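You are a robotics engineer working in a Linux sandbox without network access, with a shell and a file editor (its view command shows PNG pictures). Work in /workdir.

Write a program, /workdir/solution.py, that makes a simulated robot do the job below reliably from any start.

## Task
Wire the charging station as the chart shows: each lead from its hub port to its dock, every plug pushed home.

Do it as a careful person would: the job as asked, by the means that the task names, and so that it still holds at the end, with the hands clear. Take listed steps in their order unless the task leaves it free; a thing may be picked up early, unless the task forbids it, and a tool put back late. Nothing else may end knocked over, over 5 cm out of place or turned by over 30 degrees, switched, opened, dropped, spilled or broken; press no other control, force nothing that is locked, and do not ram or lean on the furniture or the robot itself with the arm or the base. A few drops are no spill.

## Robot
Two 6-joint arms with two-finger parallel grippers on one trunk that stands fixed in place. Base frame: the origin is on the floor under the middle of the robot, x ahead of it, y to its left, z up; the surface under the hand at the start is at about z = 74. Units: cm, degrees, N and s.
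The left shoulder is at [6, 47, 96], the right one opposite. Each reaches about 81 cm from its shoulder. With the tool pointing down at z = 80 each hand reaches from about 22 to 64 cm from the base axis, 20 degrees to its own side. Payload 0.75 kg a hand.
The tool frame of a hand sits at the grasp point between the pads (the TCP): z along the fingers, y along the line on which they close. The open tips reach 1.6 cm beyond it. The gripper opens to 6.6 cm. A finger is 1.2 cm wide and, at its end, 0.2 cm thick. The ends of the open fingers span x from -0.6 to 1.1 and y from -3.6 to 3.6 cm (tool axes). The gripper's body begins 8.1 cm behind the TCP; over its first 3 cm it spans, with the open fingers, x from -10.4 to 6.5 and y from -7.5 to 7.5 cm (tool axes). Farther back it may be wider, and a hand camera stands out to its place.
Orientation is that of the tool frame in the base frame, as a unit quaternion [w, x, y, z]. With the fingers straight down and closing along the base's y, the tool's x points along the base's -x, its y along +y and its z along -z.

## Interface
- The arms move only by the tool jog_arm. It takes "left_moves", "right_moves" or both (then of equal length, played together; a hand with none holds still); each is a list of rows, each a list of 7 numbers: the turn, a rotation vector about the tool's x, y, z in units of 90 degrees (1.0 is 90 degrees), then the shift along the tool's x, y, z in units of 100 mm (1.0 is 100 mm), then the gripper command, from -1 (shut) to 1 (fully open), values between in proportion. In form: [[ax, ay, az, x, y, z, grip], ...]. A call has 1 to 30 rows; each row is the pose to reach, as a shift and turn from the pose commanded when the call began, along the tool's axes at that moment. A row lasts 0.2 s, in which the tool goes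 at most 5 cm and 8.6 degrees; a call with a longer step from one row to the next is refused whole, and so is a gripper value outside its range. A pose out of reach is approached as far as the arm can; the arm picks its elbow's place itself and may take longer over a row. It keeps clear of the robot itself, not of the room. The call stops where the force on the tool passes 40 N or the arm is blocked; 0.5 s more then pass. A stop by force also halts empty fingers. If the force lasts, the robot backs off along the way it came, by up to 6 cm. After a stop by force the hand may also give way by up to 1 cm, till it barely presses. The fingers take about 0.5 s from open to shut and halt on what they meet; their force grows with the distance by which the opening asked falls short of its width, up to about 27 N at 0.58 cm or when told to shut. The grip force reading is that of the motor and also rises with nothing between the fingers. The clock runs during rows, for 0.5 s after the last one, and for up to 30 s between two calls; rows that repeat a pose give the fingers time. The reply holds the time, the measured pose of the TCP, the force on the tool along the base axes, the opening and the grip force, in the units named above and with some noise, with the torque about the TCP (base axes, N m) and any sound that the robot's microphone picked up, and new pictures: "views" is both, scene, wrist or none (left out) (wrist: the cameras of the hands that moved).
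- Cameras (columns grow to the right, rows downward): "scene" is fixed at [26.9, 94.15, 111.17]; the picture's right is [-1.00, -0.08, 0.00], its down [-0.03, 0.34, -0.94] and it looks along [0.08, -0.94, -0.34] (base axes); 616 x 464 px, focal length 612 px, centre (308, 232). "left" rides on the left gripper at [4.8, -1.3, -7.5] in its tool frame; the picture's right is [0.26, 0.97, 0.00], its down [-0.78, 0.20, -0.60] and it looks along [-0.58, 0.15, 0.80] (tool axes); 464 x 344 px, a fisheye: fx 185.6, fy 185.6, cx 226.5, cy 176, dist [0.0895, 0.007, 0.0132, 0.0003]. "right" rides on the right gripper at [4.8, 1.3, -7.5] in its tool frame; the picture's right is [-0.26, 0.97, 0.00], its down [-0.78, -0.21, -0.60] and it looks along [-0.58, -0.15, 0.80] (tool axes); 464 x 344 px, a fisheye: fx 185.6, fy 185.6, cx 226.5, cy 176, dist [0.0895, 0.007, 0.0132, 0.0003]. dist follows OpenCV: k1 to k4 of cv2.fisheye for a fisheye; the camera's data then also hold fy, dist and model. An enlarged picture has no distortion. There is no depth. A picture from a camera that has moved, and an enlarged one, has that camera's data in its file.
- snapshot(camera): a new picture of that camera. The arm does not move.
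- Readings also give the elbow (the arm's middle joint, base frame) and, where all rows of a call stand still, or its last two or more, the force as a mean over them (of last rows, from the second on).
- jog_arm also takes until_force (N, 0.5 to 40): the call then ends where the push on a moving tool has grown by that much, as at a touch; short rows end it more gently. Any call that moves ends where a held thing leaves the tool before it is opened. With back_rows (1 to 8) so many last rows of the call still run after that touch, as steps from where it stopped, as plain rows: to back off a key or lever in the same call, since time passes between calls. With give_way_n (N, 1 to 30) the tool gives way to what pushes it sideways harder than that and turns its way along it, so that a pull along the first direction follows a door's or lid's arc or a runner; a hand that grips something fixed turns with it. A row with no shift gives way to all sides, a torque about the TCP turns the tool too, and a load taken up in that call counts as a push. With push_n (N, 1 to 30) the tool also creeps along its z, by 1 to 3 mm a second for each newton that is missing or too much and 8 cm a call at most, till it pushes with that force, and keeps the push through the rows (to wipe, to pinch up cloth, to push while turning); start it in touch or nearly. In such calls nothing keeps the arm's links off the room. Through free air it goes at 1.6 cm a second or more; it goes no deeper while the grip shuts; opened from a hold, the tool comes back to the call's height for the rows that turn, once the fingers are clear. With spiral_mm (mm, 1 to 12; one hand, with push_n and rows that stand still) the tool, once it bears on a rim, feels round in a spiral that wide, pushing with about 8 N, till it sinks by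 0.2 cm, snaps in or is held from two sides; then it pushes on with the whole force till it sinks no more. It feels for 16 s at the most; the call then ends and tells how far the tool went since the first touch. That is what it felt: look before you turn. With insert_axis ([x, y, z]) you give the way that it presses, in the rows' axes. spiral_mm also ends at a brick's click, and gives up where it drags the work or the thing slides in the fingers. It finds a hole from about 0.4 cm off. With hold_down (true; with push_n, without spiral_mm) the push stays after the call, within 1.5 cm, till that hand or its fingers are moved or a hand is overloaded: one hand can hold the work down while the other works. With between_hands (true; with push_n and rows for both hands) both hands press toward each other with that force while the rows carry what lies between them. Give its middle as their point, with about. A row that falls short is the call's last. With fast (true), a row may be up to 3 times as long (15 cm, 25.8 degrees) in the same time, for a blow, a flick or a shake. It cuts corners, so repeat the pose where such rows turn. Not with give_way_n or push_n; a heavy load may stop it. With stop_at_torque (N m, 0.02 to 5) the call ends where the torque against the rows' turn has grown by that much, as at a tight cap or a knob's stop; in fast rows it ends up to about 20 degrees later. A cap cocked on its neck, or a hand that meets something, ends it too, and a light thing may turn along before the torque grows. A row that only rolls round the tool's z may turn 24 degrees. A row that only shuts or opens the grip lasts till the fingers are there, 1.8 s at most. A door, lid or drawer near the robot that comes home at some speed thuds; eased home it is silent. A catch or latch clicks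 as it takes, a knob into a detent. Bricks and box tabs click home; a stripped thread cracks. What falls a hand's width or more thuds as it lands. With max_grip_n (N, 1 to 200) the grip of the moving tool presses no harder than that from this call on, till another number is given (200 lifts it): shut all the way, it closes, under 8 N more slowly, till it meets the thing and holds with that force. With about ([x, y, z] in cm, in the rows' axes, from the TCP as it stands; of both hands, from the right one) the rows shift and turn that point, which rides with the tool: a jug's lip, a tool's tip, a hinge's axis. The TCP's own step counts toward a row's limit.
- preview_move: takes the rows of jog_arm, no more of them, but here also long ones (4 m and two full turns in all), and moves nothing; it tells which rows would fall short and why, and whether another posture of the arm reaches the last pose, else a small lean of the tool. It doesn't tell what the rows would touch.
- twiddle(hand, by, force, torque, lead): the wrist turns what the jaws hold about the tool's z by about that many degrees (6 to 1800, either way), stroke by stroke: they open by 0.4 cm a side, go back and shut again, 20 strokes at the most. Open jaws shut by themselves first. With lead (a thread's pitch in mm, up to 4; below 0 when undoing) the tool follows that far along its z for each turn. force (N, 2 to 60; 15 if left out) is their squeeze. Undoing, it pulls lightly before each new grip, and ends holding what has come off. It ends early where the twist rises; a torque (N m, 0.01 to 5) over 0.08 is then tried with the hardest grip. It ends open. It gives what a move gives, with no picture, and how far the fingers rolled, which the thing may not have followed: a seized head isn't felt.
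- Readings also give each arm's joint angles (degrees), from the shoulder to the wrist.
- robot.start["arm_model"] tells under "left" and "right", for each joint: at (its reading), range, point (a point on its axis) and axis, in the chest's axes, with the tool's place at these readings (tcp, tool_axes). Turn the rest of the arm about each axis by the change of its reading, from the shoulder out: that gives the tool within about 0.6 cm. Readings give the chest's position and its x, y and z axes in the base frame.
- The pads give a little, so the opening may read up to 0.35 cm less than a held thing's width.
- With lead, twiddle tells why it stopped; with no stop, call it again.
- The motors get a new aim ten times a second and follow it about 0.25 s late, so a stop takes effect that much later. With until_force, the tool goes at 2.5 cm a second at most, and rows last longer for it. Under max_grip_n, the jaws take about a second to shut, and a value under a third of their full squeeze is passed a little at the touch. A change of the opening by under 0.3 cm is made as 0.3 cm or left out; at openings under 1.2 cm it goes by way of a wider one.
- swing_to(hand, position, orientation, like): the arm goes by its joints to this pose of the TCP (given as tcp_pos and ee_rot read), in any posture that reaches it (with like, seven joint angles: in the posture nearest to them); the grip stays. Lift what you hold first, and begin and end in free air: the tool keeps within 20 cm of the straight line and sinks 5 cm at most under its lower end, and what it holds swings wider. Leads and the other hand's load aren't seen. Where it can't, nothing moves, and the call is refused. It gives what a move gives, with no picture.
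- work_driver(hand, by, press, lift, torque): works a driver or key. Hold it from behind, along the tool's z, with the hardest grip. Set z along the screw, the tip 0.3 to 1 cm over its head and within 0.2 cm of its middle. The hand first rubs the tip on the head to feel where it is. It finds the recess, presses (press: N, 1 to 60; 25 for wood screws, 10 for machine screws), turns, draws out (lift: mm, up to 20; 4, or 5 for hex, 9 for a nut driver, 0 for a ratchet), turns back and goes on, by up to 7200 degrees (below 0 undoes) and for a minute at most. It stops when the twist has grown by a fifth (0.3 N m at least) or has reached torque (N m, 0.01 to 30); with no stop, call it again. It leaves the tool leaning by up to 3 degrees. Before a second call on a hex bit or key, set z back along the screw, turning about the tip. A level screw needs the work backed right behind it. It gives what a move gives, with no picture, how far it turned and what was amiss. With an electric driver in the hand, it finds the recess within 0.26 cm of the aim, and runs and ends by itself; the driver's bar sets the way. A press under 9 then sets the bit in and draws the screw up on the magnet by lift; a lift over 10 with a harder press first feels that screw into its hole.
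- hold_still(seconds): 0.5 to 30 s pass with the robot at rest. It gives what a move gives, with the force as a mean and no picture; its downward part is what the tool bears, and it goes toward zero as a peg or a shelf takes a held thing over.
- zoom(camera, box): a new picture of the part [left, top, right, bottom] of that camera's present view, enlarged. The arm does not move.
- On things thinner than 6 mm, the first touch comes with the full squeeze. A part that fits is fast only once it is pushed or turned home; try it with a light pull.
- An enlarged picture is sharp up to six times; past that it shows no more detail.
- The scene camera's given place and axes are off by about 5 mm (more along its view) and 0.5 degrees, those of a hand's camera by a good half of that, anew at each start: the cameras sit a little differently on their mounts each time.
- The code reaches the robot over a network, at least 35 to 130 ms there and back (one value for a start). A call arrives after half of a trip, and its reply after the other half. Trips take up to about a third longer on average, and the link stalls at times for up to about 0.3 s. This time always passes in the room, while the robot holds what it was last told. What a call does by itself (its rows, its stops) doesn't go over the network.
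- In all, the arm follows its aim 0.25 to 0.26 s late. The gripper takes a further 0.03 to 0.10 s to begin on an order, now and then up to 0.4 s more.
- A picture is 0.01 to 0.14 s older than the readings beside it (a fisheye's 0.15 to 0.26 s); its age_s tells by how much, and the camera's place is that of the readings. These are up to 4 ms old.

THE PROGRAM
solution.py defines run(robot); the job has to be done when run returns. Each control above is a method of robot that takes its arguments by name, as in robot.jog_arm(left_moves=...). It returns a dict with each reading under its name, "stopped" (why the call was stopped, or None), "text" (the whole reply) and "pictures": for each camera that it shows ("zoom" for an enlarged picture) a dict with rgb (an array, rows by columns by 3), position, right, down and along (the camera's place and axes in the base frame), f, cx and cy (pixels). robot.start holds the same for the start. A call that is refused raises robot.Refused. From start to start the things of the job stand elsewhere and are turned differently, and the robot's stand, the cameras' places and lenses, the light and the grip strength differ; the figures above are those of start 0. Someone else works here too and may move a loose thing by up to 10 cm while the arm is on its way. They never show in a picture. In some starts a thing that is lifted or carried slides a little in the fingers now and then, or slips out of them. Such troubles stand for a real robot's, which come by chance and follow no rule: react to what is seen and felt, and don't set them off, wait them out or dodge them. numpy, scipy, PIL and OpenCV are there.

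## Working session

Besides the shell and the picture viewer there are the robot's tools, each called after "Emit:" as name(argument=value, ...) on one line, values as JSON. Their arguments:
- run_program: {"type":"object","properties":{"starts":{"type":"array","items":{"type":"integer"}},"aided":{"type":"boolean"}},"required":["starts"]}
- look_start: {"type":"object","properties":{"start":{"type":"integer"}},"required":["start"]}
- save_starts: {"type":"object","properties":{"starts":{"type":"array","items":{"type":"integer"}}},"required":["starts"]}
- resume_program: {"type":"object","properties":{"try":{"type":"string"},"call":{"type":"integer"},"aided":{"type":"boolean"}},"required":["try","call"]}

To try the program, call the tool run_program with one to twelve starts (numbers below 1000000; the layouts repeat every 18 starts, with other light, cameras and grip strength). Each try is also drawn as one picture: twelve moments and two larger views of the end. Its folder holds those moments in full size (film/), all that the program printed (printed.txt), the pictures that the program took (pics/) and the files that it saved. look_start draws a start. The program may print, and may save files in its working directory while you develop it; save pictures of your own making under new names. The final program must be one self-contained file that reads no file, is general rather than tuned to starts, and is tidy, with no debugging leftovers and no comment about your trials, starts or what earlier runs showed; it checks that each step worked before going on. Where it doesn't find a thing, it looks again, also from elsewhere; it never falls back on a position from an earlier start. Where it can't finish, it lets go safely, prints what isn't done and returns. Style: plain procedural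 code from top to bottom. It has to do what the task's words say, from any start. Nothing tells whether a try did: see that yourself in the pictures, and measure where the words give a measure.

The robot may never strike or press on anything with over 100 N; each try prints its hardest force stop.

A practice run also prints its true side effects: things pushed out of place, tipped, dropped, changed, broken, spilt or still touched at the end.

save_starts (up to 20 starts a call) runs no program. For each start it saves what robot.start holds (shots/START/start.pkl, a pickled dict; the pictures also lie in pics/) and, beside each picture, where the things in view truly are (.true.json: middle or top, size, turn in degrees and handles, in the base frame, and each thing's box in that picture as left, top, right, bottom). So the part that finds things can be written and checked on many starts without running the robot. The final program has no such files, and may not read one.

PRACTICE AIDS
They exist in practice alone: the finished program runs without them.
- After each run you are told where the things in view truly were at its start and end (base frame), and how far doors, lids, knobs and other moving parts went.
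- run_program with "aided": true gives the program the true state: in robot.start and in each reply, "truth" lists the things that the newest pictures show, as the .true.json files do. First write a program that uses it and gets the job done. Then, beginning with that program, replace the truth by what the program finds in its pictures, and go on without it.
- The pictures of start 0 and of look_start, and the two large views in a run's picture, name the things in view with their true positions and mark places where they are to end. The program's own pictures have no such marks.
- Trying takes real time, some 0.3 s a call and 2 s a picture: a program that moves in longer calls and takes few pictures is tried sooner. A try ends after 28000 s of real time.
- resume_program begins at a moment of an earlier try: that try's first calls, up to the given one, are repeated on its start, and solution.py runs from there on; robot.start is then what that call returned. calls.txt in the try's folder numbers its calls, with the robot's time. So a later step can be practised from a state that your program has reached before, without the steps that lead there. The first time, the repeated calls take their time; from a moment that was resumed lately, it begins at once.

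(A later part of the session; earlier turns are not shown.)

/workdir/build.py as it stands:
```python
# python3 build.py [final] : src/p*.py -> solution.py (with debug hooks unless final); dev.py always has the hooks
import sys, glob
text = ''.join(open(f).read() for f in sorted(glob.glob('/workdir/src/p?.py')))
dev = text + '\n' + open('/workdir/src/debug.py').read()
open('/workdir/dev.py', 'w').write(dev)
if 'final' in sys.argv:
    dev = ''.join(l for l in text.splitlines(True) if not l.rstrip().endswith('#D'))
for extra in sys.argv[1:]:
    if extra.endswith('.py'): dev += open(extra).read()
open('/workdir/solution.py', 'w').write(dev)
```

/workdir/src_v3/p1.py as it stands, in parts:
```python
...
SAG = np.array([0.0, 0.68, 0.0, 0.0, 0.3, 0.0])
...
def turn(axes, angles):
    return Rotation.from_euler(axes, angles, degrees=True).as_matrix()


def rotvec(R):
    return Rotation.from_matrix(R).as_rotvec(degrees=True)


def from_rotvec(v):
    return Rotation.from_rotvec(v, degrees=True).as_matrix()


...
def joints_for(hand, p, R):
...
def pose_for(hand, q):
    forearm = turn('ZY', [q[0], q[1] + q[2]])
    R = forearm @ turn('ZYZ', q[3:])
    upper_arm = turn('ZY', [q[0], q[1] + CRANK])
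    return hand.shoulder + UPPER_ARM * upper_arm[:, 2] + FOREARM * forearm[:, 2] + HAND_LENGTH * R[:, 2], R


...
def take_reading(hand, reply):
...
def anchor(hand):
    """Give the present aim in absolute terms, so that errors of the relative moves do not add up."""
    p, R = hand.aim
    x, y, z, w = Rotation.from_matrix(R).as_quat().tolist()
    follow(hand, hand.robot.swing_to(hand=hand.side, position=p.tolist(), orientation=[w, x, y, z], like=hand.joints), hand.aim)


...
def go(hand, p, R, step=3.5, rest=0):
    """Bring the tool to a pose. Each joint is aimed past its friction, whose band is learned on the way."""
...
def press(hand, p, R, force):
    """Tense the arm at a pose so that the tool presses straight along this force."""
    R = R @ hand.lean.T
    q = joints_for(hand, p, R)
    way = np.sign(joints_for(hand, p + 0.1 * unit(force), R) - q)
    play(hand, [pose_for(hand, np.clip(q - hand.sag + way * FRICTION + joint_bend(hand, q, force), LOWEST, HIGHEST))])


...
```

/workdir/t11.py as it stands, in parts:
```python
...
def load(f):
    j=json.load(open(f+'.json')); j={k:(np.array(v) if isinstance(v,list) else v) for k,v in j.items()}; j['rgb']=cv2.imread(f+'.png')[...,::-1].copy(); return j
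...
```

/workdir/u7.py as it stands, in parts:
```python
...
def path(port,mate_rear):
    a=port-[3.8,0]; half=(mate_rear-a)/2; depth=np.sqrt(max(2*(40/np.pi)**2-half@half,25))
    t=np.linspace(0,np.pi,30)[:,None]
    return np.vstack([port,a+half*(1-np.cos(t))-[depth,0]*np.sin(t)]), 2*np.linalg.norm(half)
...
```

View /workdir/v/b.png

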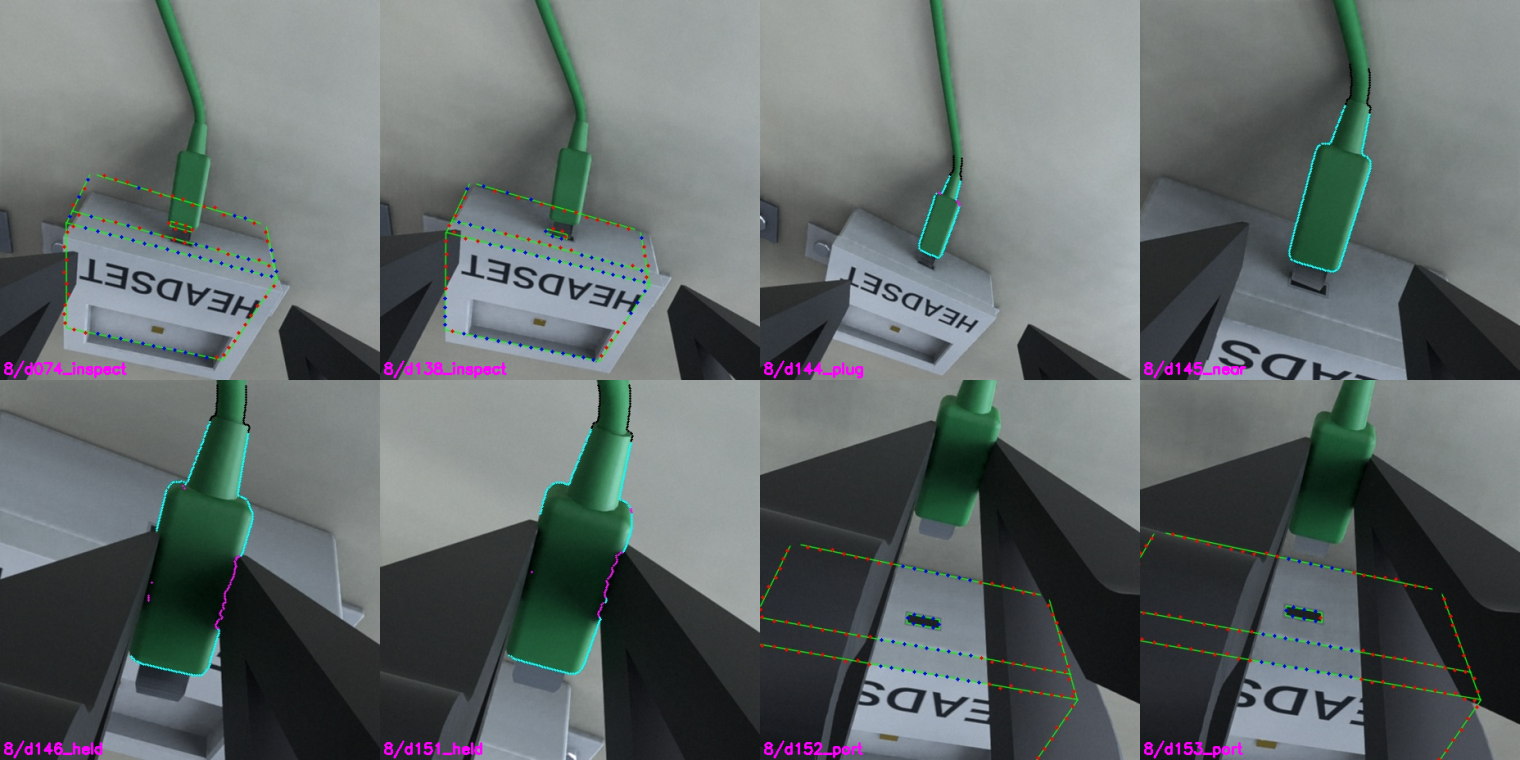

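View /workdir/v/a.png

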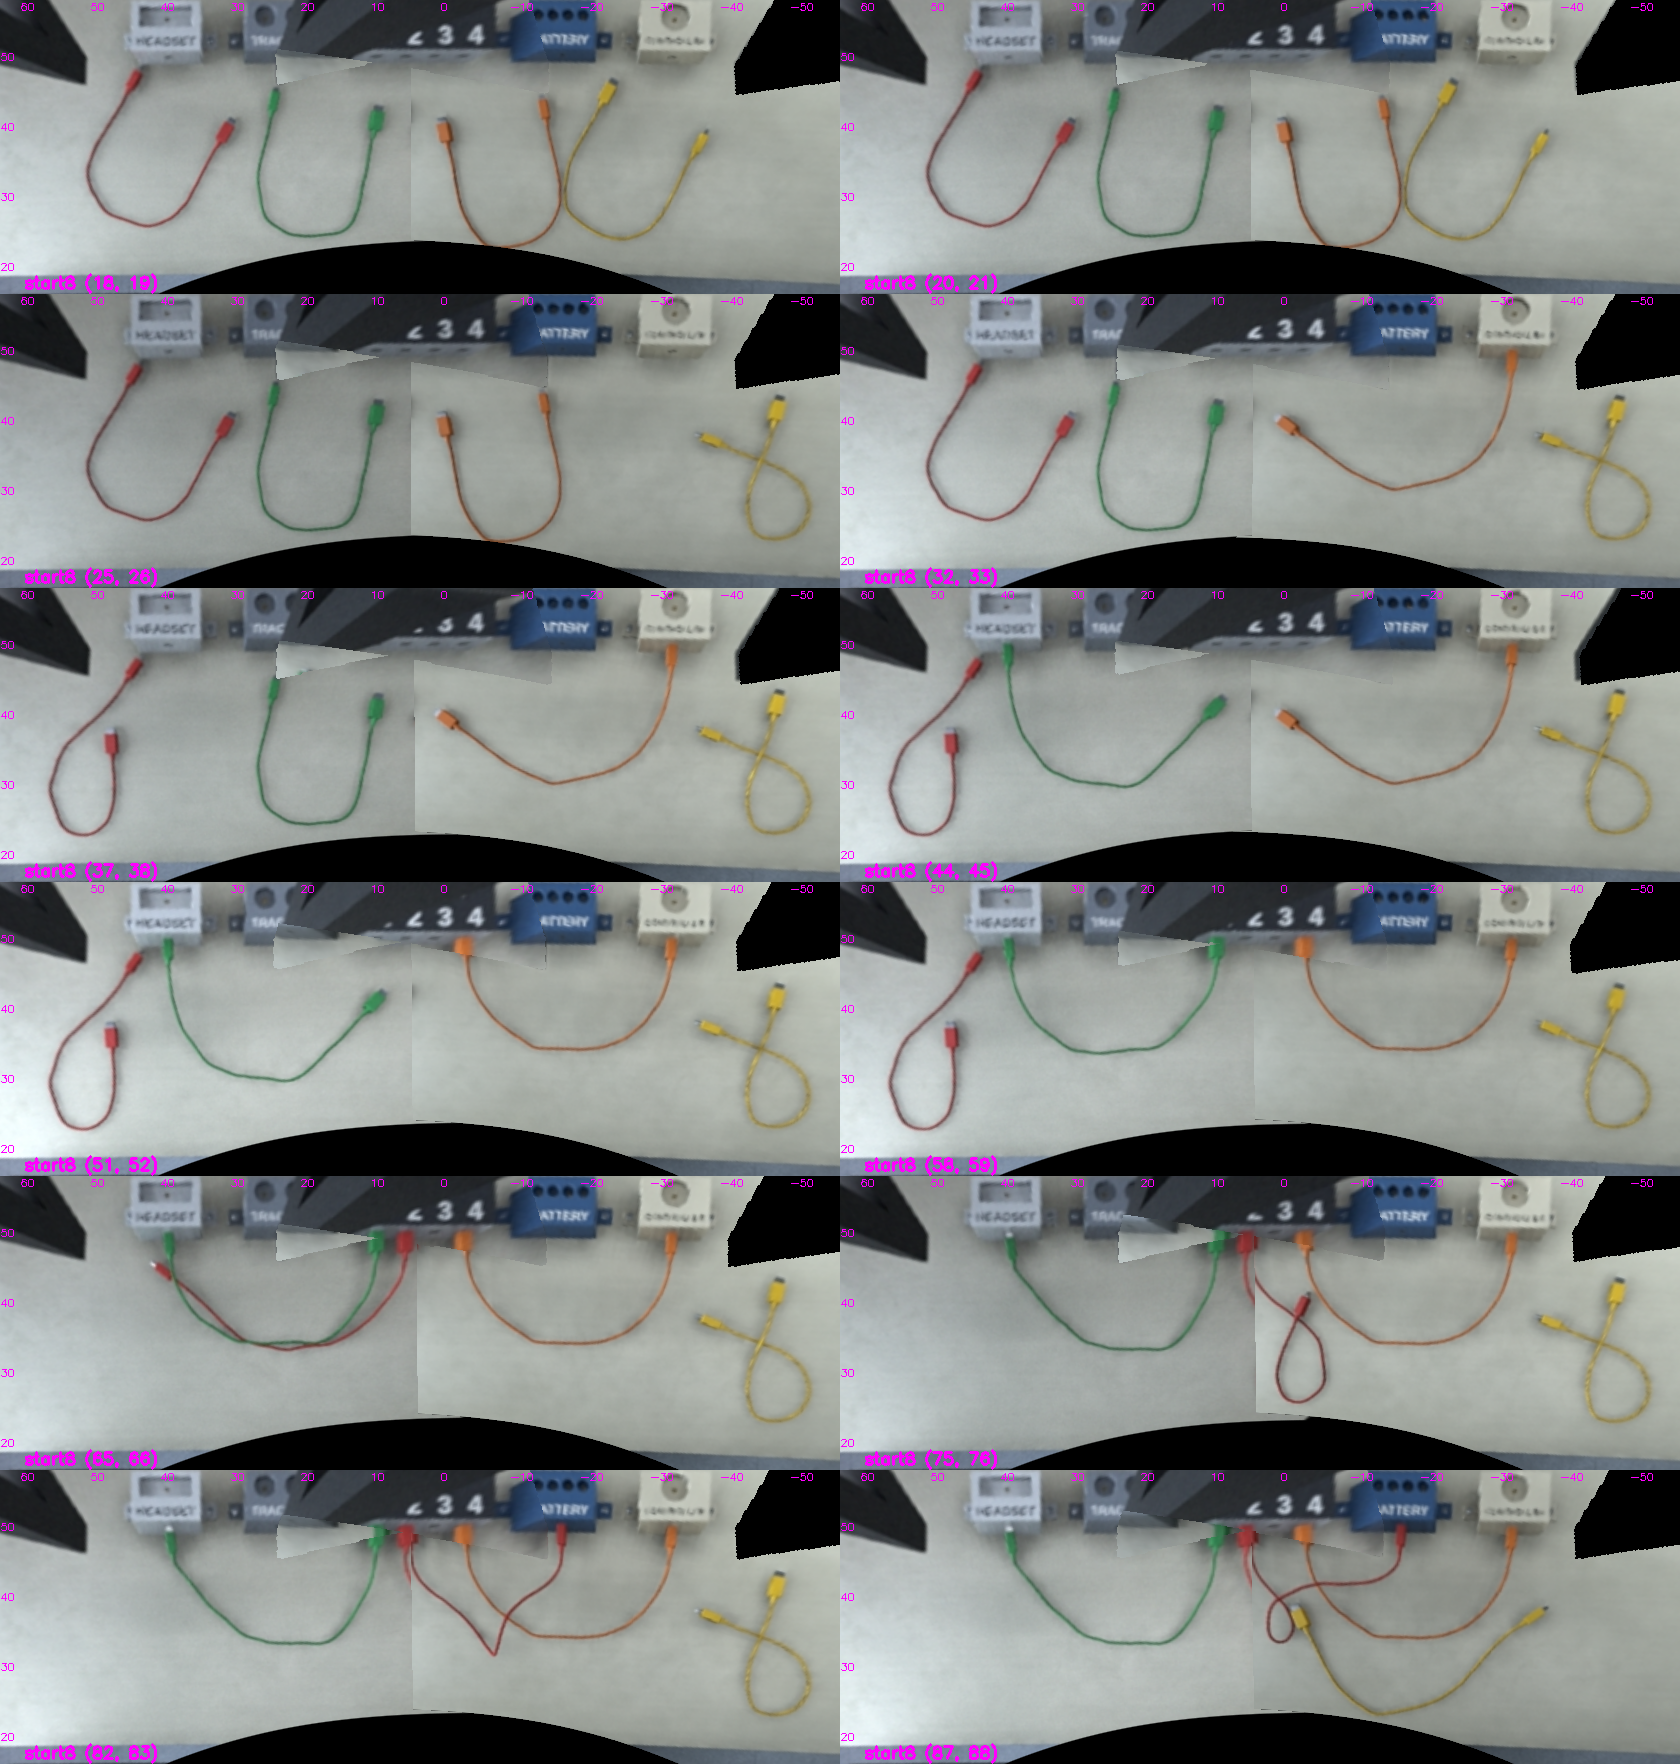

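```bash
cd /workdir && awk '$2>520 && $2<546' runs/027_start8/calls.txt | tr '\n' ';'; cat ed.py; python3 - <<'E'
import pickle
d=pickle.load(open('shots/8/start.pkl','rb')) if __import__('os').path.exists('shots/8/start.pkl') else None
print(d['chest position'], d['arm_model']['left']['point'][1])
E
```

```text
498 521.2 s jog_arm;499 522.1 s swing_to;500 522.1 s snapshot;501 522.3 s snapshot;502 523.2 s preview_move;503 526.6 s jog_arm;504 526.6 s zoom;505 528.5 s jog_arm;506 528.6 s zoom;507 530.2 s jog_arm;508 531.0 s jog_arm;509 532.0 s jog_arm;510 533.4 s jog_arm;511 534.2 s jog_arm;512 535.0 s jog_arm;513 535.8 s jog_arm;514 536.6 s jog_arm;515 537.4 s jog_arm;516 538.1 s jog_arm;517 538.9 s jog_arm;518 539.7 s jog_arm;519 540.5 s jog_arm;520 541.3 s jog_arm;521 542.1 s jog_arm;522 542.9 s jog_arm;523 544.2 s jog_arm;524 545.2 s jog_arm;def sub(f,a,b,n=1):
    f='/workdir/src/'+f+'.py' if '/' not in f else f
    s=open(f).read(); assert s.count(a)>=1,(f,a); assert n!=1 or s.count(a)==1,('many',f,a); open(f,'w').write(s.replace(a,b))
def between(f,a,b,new):
    f='/workdir/src/'+f+'.py'; s=open(f).read(); i=s.index(a); j=s.index(b,i+1) if b else len(s); open(f,'w').write(s[:i]+new+s[j:])
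[-0.0, -0.0, 95.99] [6.0, 47.0, 0.0]
```

```bash
cd /workdir && cat > x1.py <<'E'

MODE = 'yaw'
def run(robot):
    hand = SimpleNamespace(robot=robot, side='left', sign=1, shoulder=np.array([6, 47, 96.]), opening=0, sag=SAG.copy(), lean=np.eye(3), heard=set())
    take_reading(hand, robot.start)
    hand.aim = pose_for(hand, joints_for(hand, hand.pos, hand.read) - hand.sag)
    anchor(hand)
    p0, R0 = hand.pos.copy(), hand.read.copy()
    def push(f, rot=(0, 0, 0)):
        R = from_rotvec(np.array(rot, float)) @ R0
        pivot = p0 + [1.5, 0, -1.3]
        at = pivot + R @ R0.T @ (p0 - pivot)
        at[0] = hand.pos[0] + 0.1
        press(hand, at, R, np.array(f, float))
        print(f, rot, (hand.pos - p0).round(2), rotvec(hand.read @ R0.T).round(1), hand.force, (joints_for(hand, *hand.aim) - joints_for(hand, hand.pos, hand.read)).round(1), hand.heard)
        return 'snap' in hand.heard
    seq = [((f, 0, 0), (0, 0, 0)) for f in (5, 10, 15, 18)]
    seq += [((18, 0, 0), (0, 0, a)) for a in (2, 4, 0, -2, -4, 0)]
    seq += [((18, 0, z), (0, 0, 0)) for z in (3, 6, 0, -3, -6, 0)]
    seq += [((18, y, 0), (0, 0, 0)) for y in (-3, -6, 0, 2, 0)]
    seq += [((18, 0, 0), (a, 0, 0)) for a in (3, 6, 0, -3, -6, 0)]
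    for f, r in seq:
        if push(f, r): break
E
python3 build.py x1.py
```

```text
(no output)
```

Emit:
resume_program(try="027_start8", call=510)

```text
start 8: the program ran to its end; ended at 556 s after 28 calls; force stops 0; side effects: charge lead yellow a is still touched; picture: runs/028_start8/film.png
truly, at the start (base frame, cm): green lead middle [30.9, 19.7, 74.2]; green wide plug middle [40.9, 10.0, 74.5], turned -101.0 degrees; green slim plug middle [43.7, 24.8, 74.5], turned -101.0 degrees; red lead middle [33.1, 44.2, 74.2]; red wide plug middle [39.4, 31.8, 74.5], turned -120.0 degrees; red barrel plug middle [47.0, 44.7, 74.6], turned -120.0 degrees; yellow lead middle [31.0, -22.3, 74.2]; yellow wide plug middle [44.9, -20.8, 74.5], turned -117.0 degrees; yellow barrel plug middle [38.0, -34.1, 74.6], turned -117.0 degrees; orange lead middle [29.1, -7.3, 74.2]; orange wide plug middle [38.6, 2.7, 74.5], turned -75.0 degrees; orange slim plug middle [42.3, -11.8, 74.5], turned -77.0 degrees
truly, at the end (base frame, cm): green lead middle [38.0, 23.9, 74.6]; green wide plug middle [48.0, 11.0, 76.4], turned -91.0 degrees; green slim plug middle [47.6, 39.3, 75.4], turned -83.0 degrees; red lead middle [42.0, 0.5, 76.5]; red wide plug middle [48.0, 6.9, 76.4], turned -87.0 degrees; red barrel plug middle [48.0, -14.4, 76.4], turned -92.0 degrees; yellow lead middle [34.9, -10.5, 74.5]; yellow wide plug middle [47.9, 2.8, 76.3], turned -85.0 degrees; yellow barrel plug middle [37.5, -30.7, 74.6], turned -158.0 degrees; orange lead middle [38.1, -15.4, 75.0]; orange wide plug middle [48.0, -1.1, 76.3], turned -88.0 degrees; orange slim plug middle [47.9, -29.5, 76.4], turned -91.0 degrees; wiring chart middle [72.3, 8.9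, 87.3], turned -84.0 degrees
  2.1] [-21.    5.3   6. ] [ 5.6 -0.1 -1.6  1.6 -0.  -1.7] set()
(18, 0, 0) (0, 0, 0) [ 0.06 -0.05 -0.26] [0.6 0.  0.8] [-18.2   2.6  11.7] [ 5.8 -1.2  0.2  1.7 -1.7  0.6] set()
(18, 0, 0) (0, 0, -2) [ 0.11  0.   -0.44] [ 0.1 -0.2 -0.8] [-16.8   0.3  10.2] [ 5.8 -1.3 -0.2  1.3 -1.1  1.6] set()
(18, 0, 0) (0, 0, -4) [ 0.13  0.02 -0.45] [-0.1 -0.1 -2.1] [-17.1   0.3   8.9] [ 5.8 -1.4  0.1  1.5 -1.4  2.2] set()
(18, 0, 0) (0, 0, 0) [ 0.14  0.01 -0.43] [ 0.5  0.1 -0.8] [-15.7   0.9   0.9] [ 5.6 -0.6 -1.3  1.6  0.1 -0.3] set()
(18, 0, 3) (0, 0, 0) [ 0.14  0.   -0.42] [ 0.5  0.2 -0.6] [-15.7   0.7  -0.4] [ 5.6 -1.1 -1.3  2.  -0.2 -0.3] set()
(18, 0, 6) (0, 0, 0) [ 0.13 -0.01 -0.41] [ 0.5  0.3 -0.6] [-17.7   3.1  -5.7] [ 5.6 -1.5 -1.4  2.4 -0.3 -0.5] set()
(18, 0, 0) (0, 0, 0) [ 0.15  0.   -0.41] [ 0.5  0.3 -0.6] [-16.8   2.7   1.1] [ 5.6 -0.8 -0.9  1.9 -0.3 -0.5] set()
(18, 0, -3) (0, 0, 0) [ 0.15  0.   -0.42] [ 0.5  0.3 -0.5] [-16.5   0.8   6.8] [ 5.6 -0.4 -0.6  1.7 -0.3 -0.4] set()
(18, 0, -6) (0, 0, 0) [ 0.16  0.01 -0.43] [ 0.4  0.2 -0.6] [-16.2  -0.2  11.2] [ 5.6  0.1 -0.7  1.3 -0.  -0.3] set()
(18, 0, 0) (0, 0, 0) [ 0.16  0.   -0.44] [ 0.5  0.2 -0.5] [-17.5   0.3   6.5] [ 5.6 -0.8 -1.   1.8 -0.3 -0.2] set()
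(18, -3, 0) (0, 0, 0) [ 0.16  0.   -0.43] [ 0.5  0.2 -0.5] [-16.8   3.1   4.3] [ 4.8 -0.9 -1.2  1.7 -0.4 -0.2] set()
(18, -6, 0) (0, 0, 0) [ 0.15  0.01 -0.43] [ 0.5  0.2 -0.5] [-11.8   1.7   1.1] [ 4.  -1.  -1.4  1.5 -0.5 -0.2] set()
(18, 0, 0) (0, 0, 0) [ 0.16  0.   -0.43] [ 0.5  0.2 -0.5] [-16.9   0.2   4.8] [ 5.6 -0.8 -0.9  1.8 -0.3 -0.2] set()
(18, 2, 0) (0, 0, 0) [ 0.16  0.   -0.43] [ 0.5  0.2 -0.5] [-18.6   1.5   4.1] [ 6.2 -0.7 -0.8  1.8 -0.2 -0.2] set()
(18, 0, 0) (0, 0, 0) [ 0.16  0.01 -0.43] [ 0.5  0.3 -0.5] [-14.7  -1.1   3.8] [ 5.6 -0.8 -0.9  1.9 -0.3 -0.4] set()
(18, 0, 0) (3, 0, 0) [ 0.19 -0.03 -0.44] [2.3 0.3 0.3] [-19.1   2.9   1.5] [ 5.4 -0.3 -1.7  2.3  0.6  0.7] set()
(18, 0, 0) (6, 0, 0) [ 0.22 -0.08 -0.44] [5.2 0.4 1.1] [-17.8   2.7   1.6] [ 5.4 -0.5 -1.2  2.5  0.1  1.4] set()
(18, 0, 0) (0, 0, 0) [ 0.24 -0.01 -0.54] [ 1.4 -0.  -0.7] [-14.9  -1.2   8.2] [ 5.8 -1.4 -0.2  1.3 -1.1 -0.6] set()
(18, 0, 0) (-3, 0, 0) [ 0.24  0.04 -0.58] [-1.4 -0.  -1.3] [-14.3   0.4   9.2] [ 5.8 -1.3 -0.5  1.2 -0.8 -1.1] set()
(18, 0, 0) (-6, 0, 0) [ 0.25  0.08 -0.62] [-3.9  0.  -1.7] [-14.5  -0.6   8.6] [ 5.9 -1.5 -0.1  1.2 -1.3 -1.7] set()
(18, 0, 0) (0, 0, 0) [ 0.27  0.04 -0.51] [-0.4  0.3 -0.1] [-16.6   0.2  -1. ] [ 5.4 -0.5 -1.6  2.1  0.6  0.3] set()
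```

```bash
cd /workdir; head -6 runs/028_start8/printed.txt; awk '/JOB the yellow lead in hub port 3 2/,/JOB the yellow lead in its dock 0/' runs/027_start8/notes.txt | grep 'fits\|JOB' | sed 's/.*(array/(array/' | cut -c1-120; ls src src_v3
```

```text
(5, 0, 0) (0, 0, 0) [ 0.   -0.01 -0.03] [-0.1 -0.  -0. ] [-7.7  4.1  8. ] [ 1.7  0.1 -0.9  0.3  0.   0.4] set()
(10, 0, 0) (0, 0, 0) [ 0.01 -0.02 -0.02] [ 0.1  0.  -0.1] [-12.8   4.6   4.9] [ 3.3 -0.1 -0.8  0.9 -0.3  0.2] set()
(15, 0, 0) (0, 0, 0) [ 0.01 -0.03 -0.02] [ 0.1  0.1 -0.1] [-14.2   1.3   5. ] [ 4.7 -0.3 -0.9  1.6 -0.5 -0. ] set()
(18, 0, 0) (0, 0, 0) [ 0.01 -0.04 -0.03] [ 0.1  0.1 -0.1] [-17.5   3.1   4.6] [ 5.6 -0.4 -1.   2.  -0.5 -0. ] set()
(18, 0, 0) (0, 0, 2) [ 0.03 -0.06 -0.04] [0.7 0.1 0.8] [-20.5   4.5   4.5] [ 5.6 -0.3 -1.2  1.9 -0.3 -1.2] set()
(18, 0, 0) (0, 0, 4) [ 0.06 -0.06 -0.03] [1.1 0.  2.1] [-21.    5.3   6. ] [ 5.6 -0.1 -1.6  1.6 -0.  -1.7] set()
JOB the yellow lead in hub port 3 2 t=493.6 real=911 cpu=63
(array([49.33,  3.12, 76.38]), array([ 2.,  3., -0.]))
(array([49.32,  3.12, 76.37]), array([2., 3., 0.]))
JOB the yellow lead in hub port 3 3 t=522.1 real=970 cpu=65
(array([49.45,  3.11, 76.41]), array([6., 5., 1.]))
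(array([49.51,  3.1 , 76.44]), array([6., 5., 0.]))
JOB the yellow lead in hub port 3 4 t=552.2 real=1009 cpu=67
(array([49.5 ,  3.09, 76.42]), array([6., 4., 0.]))
(array([49.5 ,  3.12, 76.43]), array([ 6.,  4., -0.]))
JOB the yellow lead in hub port 3 5 t=581.6 real=1054 cpu=70
(array([49.5 ,  3.12, 76.4 ]), array([6., 2., 0.]))
(array([49.53,  3.12, 76.4 ]), array([ 6.,  1., -0.]))
JOB the yellow lead in hub port 3 6 t=612.2 real=1091 cpu=72
(array([49.52,  3.09, 76.35]), array([6., 2., 0.]))
(array([49.55,  3.12, 76.4 ]), array([5., 1., 0.]))
JOB the yellow lead in hub port 3 7 t=636.7 real=1136 cpu=74
(array([49.49,  3.13, 76.36]), array([ 1.,  1., -1.]))
(array([49.5 ,  3.13, 76.36]), array([ 1.,  1., -1.]))
JOB the yellow lead in its dock 0 t=662.1 real=1166 cpu=76
src:
debug.py
p1.py
p2.py
p3.py
p4.py
p5.py

src_v3:
debug.py
p1.py
p2.py
p3.py
p4.py
p5.py
```

```bash
cd /workdir && cat > snaps.py <<'E'
import sys, glob, re
for run in sys.argv[1:]:
  for d in sorted(glob.glob(f'runs/{run}_start*'), key=lambda d: int(d.split('start')[1])):
    out=[]; fs=[]
    for l in open(d+'/notes.txt'):
        if l.startswith('      at 1.2'): fs=[]
        m=re.match(r'      f (\d+) (\S+) \[\s*(\S+)\s+(\S+)\s*\]',l)
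        if m: fs.append([float(x) for x in m.groups()])
        if 'RESULT' in l:
            w=l.split(); f=fs[-1]
            out.append(f"{w[1][0]}{w[2][0]}{w[3][0].upper()}:{'' if w[4]=='snap' else w[4]}{f[0]:.0f}" + ('' if w[4]=='snap' else f'({f[1]:.2f})'))
    print(d[5:], ' '.join(out))
E
python3 snaps.py 023 027
cat > x1.py <<'E'

def run(robot):
    hand = SimpleNamespace(robot=robot, side='left', sign=1, shoulder=np.array([6, 47, 96.]), opening=0, sag=SAG.copy(), lean=np.eye(3), heard=set())
    take_reading(hand, robot.start)
    hand.aim = pose_for(hand, joints_for(hand, hand.pos, hand.read) - hand.sag)
    anchor(hand)
    p0, R0 = hand.pos.copy(), hand.read.copy()
    pivot = p0 + [1.6, 0.16, -1.3]
    R = turn('z', -6) @ R0
    line = pivot + R @ R0.T @ (p0 - pivot)
    sag = hand.sag
    go(hand, line, R, step=0.3)
    hand.sag = sag
    print((line - p0).round(2), (hand.pos - p0).round(2), rotvec(hand.read @ R0.T).round(1), hand.force)
    for f in (3, 6, 9, 12, 15, 18, 20, 22):
        press(hand, np.r_[hand.pos[0] + 0.1, line[1:]], R, np.array([f, 0, 0.]))
        print(f, (hand.pos - p0).round(2), rotvec(hand.read @ R0.T).round(1), hand.force, hand.heard)
        if hand.heard: break
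E
python3 build.py x1.py
```

```text
023_start0 osR:24 owR:miss9(-0.05) owR:18 gsL:15 gwL:22 rbR:stuck32(0.81)
023_start4 
023_start9 osR:15 owR:24 gsL:miss9(0.06) gsL:miss9(-0.18) gsL:miss9(-0.13) gsL:18 gwL:20 rbR:26 rwL:22 ybL:24
027_start4 osR:12 owR:15 gwL:22 ywL:18 ybL:15 rwL:22 rbR:15 gsL:22
027_start8 osR:18 gsL:26 owR:22 gwL:20 rwL:15 rbR:18 ywL:miss15(-0.15) ybL:20 gsL:stuck26(1.86) gsL:20
027_start9 osR:12 gsL:miss20(0.15) gsL:18 owR:24 gwL:24 rwL:stuck28(1.87) rwL:20 rbR:15 ywL:miss15(0.21) ywL:miss15(-0.04) ywL:22 ybL:15
027_start17 osR:12 gsL:20 owR:20 gwL:18 rwL:15 rbR:24 ywL:miss18(0.27) ywL:miss15(0.21) ywL:miss15(0.19) ywL:miss15(-0.01) ywL:24 ybL:20
```

Emit:
resume_program(try="027_start8", call=510)

```text
start 8: the program ran to its end; ended at 540 s after 8 calls; force stops 0; side effects: charge lead yellow a is still touched; picture: runs/029_start8/film.png
truly, at the start (base frame, cm): green lead middle [30.9, 19.7, 74.2]; green wide plug middle [40.9, 10.0, 74.5], turned -101.0 degrees; green slim plug middle [43.7, 24.8, 74.5], turned -101.0 degrees; red lead middle [33.1, 44.2, 74.2]; red wide plug middle [39.4, 31.8, 74.5], turned -120.0 degrees; red barrel plug middle [47.0, 44.7, 74.6], turned -120.0 degrees; yellow lead middle [31.0, -22.3, 74.2]; yellow wide plug middle [44.9, -20.8, 74.5], turned -117.0 degrees; yellow barrel plug middle [38.0, -34.1, 74.6], turned -117.0 degrees; orange lead middle [29.1, -7.3, 74.2]; orange wide plug middle [38.6, 2.7, 74.5], turned -75.0 degrees; orange slim plug middle [42.3, -11.8, 74.5], turned -77.0 degrees
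truly, at the end (base frame, cm): green lead middle [38.0, 23.9, 74.6]; green wide plug middle [48.0, 11.0, 76.4], turned -91.0 degrees; green slim plug middle [47.6, 39.3, 75.4], turned -83.0 degrees; red lead middle [42.0, 0.5, 76.5]; red wide plug middle [48.0, 6.9, 76.4], turned -87.0 degrees; red barrel plug middle [48.0, -14.4, 76.4], turned -92.0 degrees; yellow lead middle [35.1, -10.3, 74.7]; yellow wide plug middle [48.0, 3.0, 76.5], turned -90.0 degrees; yellow barrel plug middle [37.5, -30.6, 74.6], turned -158.0 degrees; orange lead middle [38.1, -15.4, 75.0]; orange wide plug middle [48.0, -1.1, 76.3], turned -88.0 degrees; orange slim plug middle [47.9, -29.5, 76.4], turned -91.0 degrees; wiring chart middle [72.3, 8.9, 87.3], turned -84.0 degrees
[-0.01  0.17  0.  ] [-0.05  0.3  -0.02] [-0.  -0.2 -5.5] [ 0.4 -0.7  3.7]
3 [-0.03  0.28 -0.03] [ 0.2  0.1 -5.6] [-10.1   7.1   9.1] set()
6 [-0.03  0.27 -0.04] [ 0.1  0.1 -5.6] [-9.6  4.6  8.4] set()
9 [-0.03  0.26 -0.05] [ 0.1  0.1 -5.6] [-14.4   6.4   7. ] set()
12 [-0.01  0.25 -0.05] [-0.   0.1 -5.5] [-12.8   2.7   8.8] set()
15 [ 0.04  0.24 -0.07] [ 0.2  0.1 -5.8] [-16.4   4.    5.8] set()
18 [ 0.2   0.24 -0.09] [ 0.2 -0.  -6. ] [-18.9   4.3   5.7] {'snap'}
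```

```bash
cd /workdir && cat > appr.py <<'E'
import sys, glob, re, numpy as np
rows=[]
for run in sys.argv[1:]:
  for d in sorted(glob.glob(f'runs/{run}_start*'), key=lambda d: int(d.split('start')[1])):
    at=[]; fs=[]; first=True
    for l in open(d+'/notes.txt'):
        if l.startswith('JOB'): first=True
        if l.startswith('      at 1.2'): fs=[]; at=[]
        m=re.match(r'      (f|at) (\S+) (\S+) \[\s*(\S+)\s+(\S+)\s*\]',l)
        if m: (fs if m[1]=='f' else at).append([float(x) for x in m.groups()[1:]])
        if 'RESULT' in l:
            w=l.split()
            if first: rows.append((f"{w[1][0]}{w[2][0]}{w[3][0].upper()}", d.split('start')[1], w[4], fs[-1][0], at, fs))
            first=False
for k,s,r,f,at,fs in sorted(rows, key=lambda r:r[0]):
    print(k, f'{s:>3} {r:5} {f:2.0f}', 'y', ' '.join(f'{a[2]*100:3.0f}' for a in at), '|', ' '.join(f'{a[2]*100:3.0f}' for a in (fs[0], fs[min(3,len(fs)-1)], fs[-1])), '  z', ' '.join(f'{a[3]*100:3.0f}' for a in at), '|', ' '.join(f'{a[3]*100:3.0f}' for a in (fs[0], fs[min(3,len(fs)-1)], fs[-1])), '  d', ' '.join(f'{a[1]*100:3.0f}' for a in at[-2:]+[fs[0], fs[min(3,len(fs)-1)], fs[-1]]))
E
python3 appr.py 027
```

```text
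gsL   4 snap  22 y  -4 -10   2   0   4 |   1  -1  -9   z   3   1   3  -3  -8 |  -7 -11 -11   d -16  -2  11  20  70
gsL   8 snap  26 y  13  10  -0  -7  -8 |  -6  -6  -2   z  -1  -8   1  -4  -5 |  -2  -3   6   d -11 -10  -5   8  53
gsL   8 stuck 26 y  -5  13  -4  -5  -4 |   1   4   0   z  -0   5   3  -4 -10 |  -6  -6 105   d -13   3  14  31 186
gsL   8 snap  20 y  13   4  -2  -2  -3 |  -3  -5  -3   z  -4  -8  -2  -2  -2 |  -3   1  16   d -17 -10   4  20  67
gsL   9 miss  20 y  -3  -0  -5  -4  -5 |  -6  -6  -9   z   1   2 -12  -1  -3 |  -1   3   3   d -18 -10  -3   3  15
gsL  17 snap  20 y  -4  16   3   1  -5 |  -6  -9  -7   z  -9   4  -8  -9  -7 |  -6  -9  -3   d -18  -6   9  31  68
gwL   4 snap  22 y  -2 -12 -14  10   5 |  -3 -15 -20   z -10   7   2 -11 -13 | -13 -14 -12   d -15  -3  13  29  80
gwL   8 snap  20 y  19 -18  -3  -1 -12 |  -8  -6  -8   z  -4   4   7   0   0 |   2   2   1   d -13   6  12  34  92
gwL   9 snap  24 y   6 -10   4   2  -7 | -10   0   4   z  -1  -3  -6  -0   2 |   2   2   7   d -15  -5  -2  20  82
gwL  17 snap  18 y   5   3  -1  -4  -7 |  -4  -4  -3   z   1   1  -5  -6  -1 |   0  -1  -0   d -13  -4   7  40  74
osR   4 snap  12 y   1   2   9  -4  -2 |   3   3   3   z  -7  -9  -2   4  -2 |   1   0   0   d -10  -2  12  62  62
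osR   8 snap  18 y   4   1   2  -0  -4 |  -2  -2  -2   z   4  -9  -7 -10  -9 | -10 -12 -13   d -19  -9   3  25  59
osR   9 snap  12 y   3  -3   5   4   3 |   3   2   2   z  -3  -4  -0   3  -3 |  -3  -4  -4   d -16   5  13  60  60
osR  17 snap  12 y  -7  -4  -1   2   5 |   8   5   5   z  -4  -8  -1  12   9 |   9   4   4   d -10   1  10  61  61
owR   4 snap  15 y -13  -4  -8  -4   2 |   2  -2  -5   z  -7 -20 -13  -2  -3 |  -1  -4  -0   d -16   4  19  48  78
owR   8 snap  22 y  -4  19  13   6  12 |  12   3   7   z   8  -3   3   1   2 |   1  -0  -2   d -12  -6  -2  26  74
owR   9 snap  24 y   6  -1  -3  -4   4 |  -0   4   9   z   0  -1  -2  -4  -7 |  -7  -7   7   d -21  -7  -0  18  89
owR  17 snap  20 y  -4  16  -2  -0   7 |   9   7   7   z  -8   3  -6   4   3 |   3   4   4   d -13   2   4  26  64
rbR   4 snap  15 y  -4   0   6   8  -8 |   1  -1  -5   z  -2  -4  -2  -7 -12 |  -1   0   0   d  -9   9  32  98 118
rbR   8 snap  18 y  -2  -1  -5  -5  -5 |  -5  -5  -3   z  -4  -2  -3  -2  -3 |  -4  -8  -6   d   2   3  18  46  89
rbR   9 snap  15 y  -3   2  -7 -12   1 |   3   4   4   z -15   1  -5   5  -7 | -10  -8  -7   d  -5   9  26  70  97
rbR  17 snap  24 y -10   9  -0  -0  -7 |  -1  -2   3   z   1   0   7   2  -3 |  -6  -7  -7   d  -6   9  17  44  91
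rwL   4 snap  22 y  -0   4  -7  -8 -10 | -14 -21 -24   z -14  -3  -4  -1  -2 |  -1  -1  -1   d -11 -10   5  31  81
rwL   8 snap  15 y   3   5  -8  -2 -10 | -11  -2  -2   z  -2   6  -6  -2  -0 |  -1   2   3   d -14  -1   1  54  79
rwL   9 stuck 28 y  -2   3  -3   3  -3 |  -3   5  11   z  -4  -3   4  -1  -2 |  -2  -1 141   d -12  -1   3  18 187
rwL   9 snap  20 y  -4  -4 -13  -4 -13 | -15  -7  -7   z  10  -7  -3   1   2 |   1   3   2   d -11  -5  -3  28  84
rwL  17 snap  15 y  -1 -11  12  -8 -11 |  -9 -11  -9   z  -5  15  -2   4   3 |   2   4   6   d -17 -10   7  51  72
ybL   4 snap  15 y   9 -10  -4  -6  -7 |  -7 -12 -17   z -15  -7  -7  -3  -1 |  -1  -4   5   d -12  -2   3  55  77
ybL   8 snap  20 y   0   1   4  -6  -1 |  -2  -2  -4   z  -8 -11  -2   3   1 |   3   2   4   d -16   4  23  37  80
ybL   9 snap  15 y   0   3   9  -7  -6 |  -8  -8  -9   z  -4   2  -3  -2   1 |   1   0   1   d -14   6  17  73  95
ybL  17 snap  20 y  15  -1   3   1  -6 |  -7  -9 -12   z   2   2  -8  -0   2 |  -1  -3  -4   d  -3  -5  12  49  99
ywL   4 snap  18 y   6  -5  -9  -6 -14 | -16 -21 -27   z  -7  -6  -9   2   0 |  -1  -1  -3   d -25 -10  -4  27  61
ywL   8 miss  15 y -10  -9  -1  -1 -11 | -15 -19 -20   z   7   5  -6   4 -14 | -17 -15 -15   d -18 -19 -19 -16 -15
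ywL   9 miss  15 y  -4  -7  -2  -5 -11 | -11  -8  -8   z   1  -5   7  -3  -7 |  -7  -6  -7   d -17  -7  -0  20  21
ywL  17 miss  18 y  -3  -8   2  -6 -20 | -20  -7  -9   z   2   6  -1   4   3 |   4   6   6   d  -9  -1  -0  25  27
```

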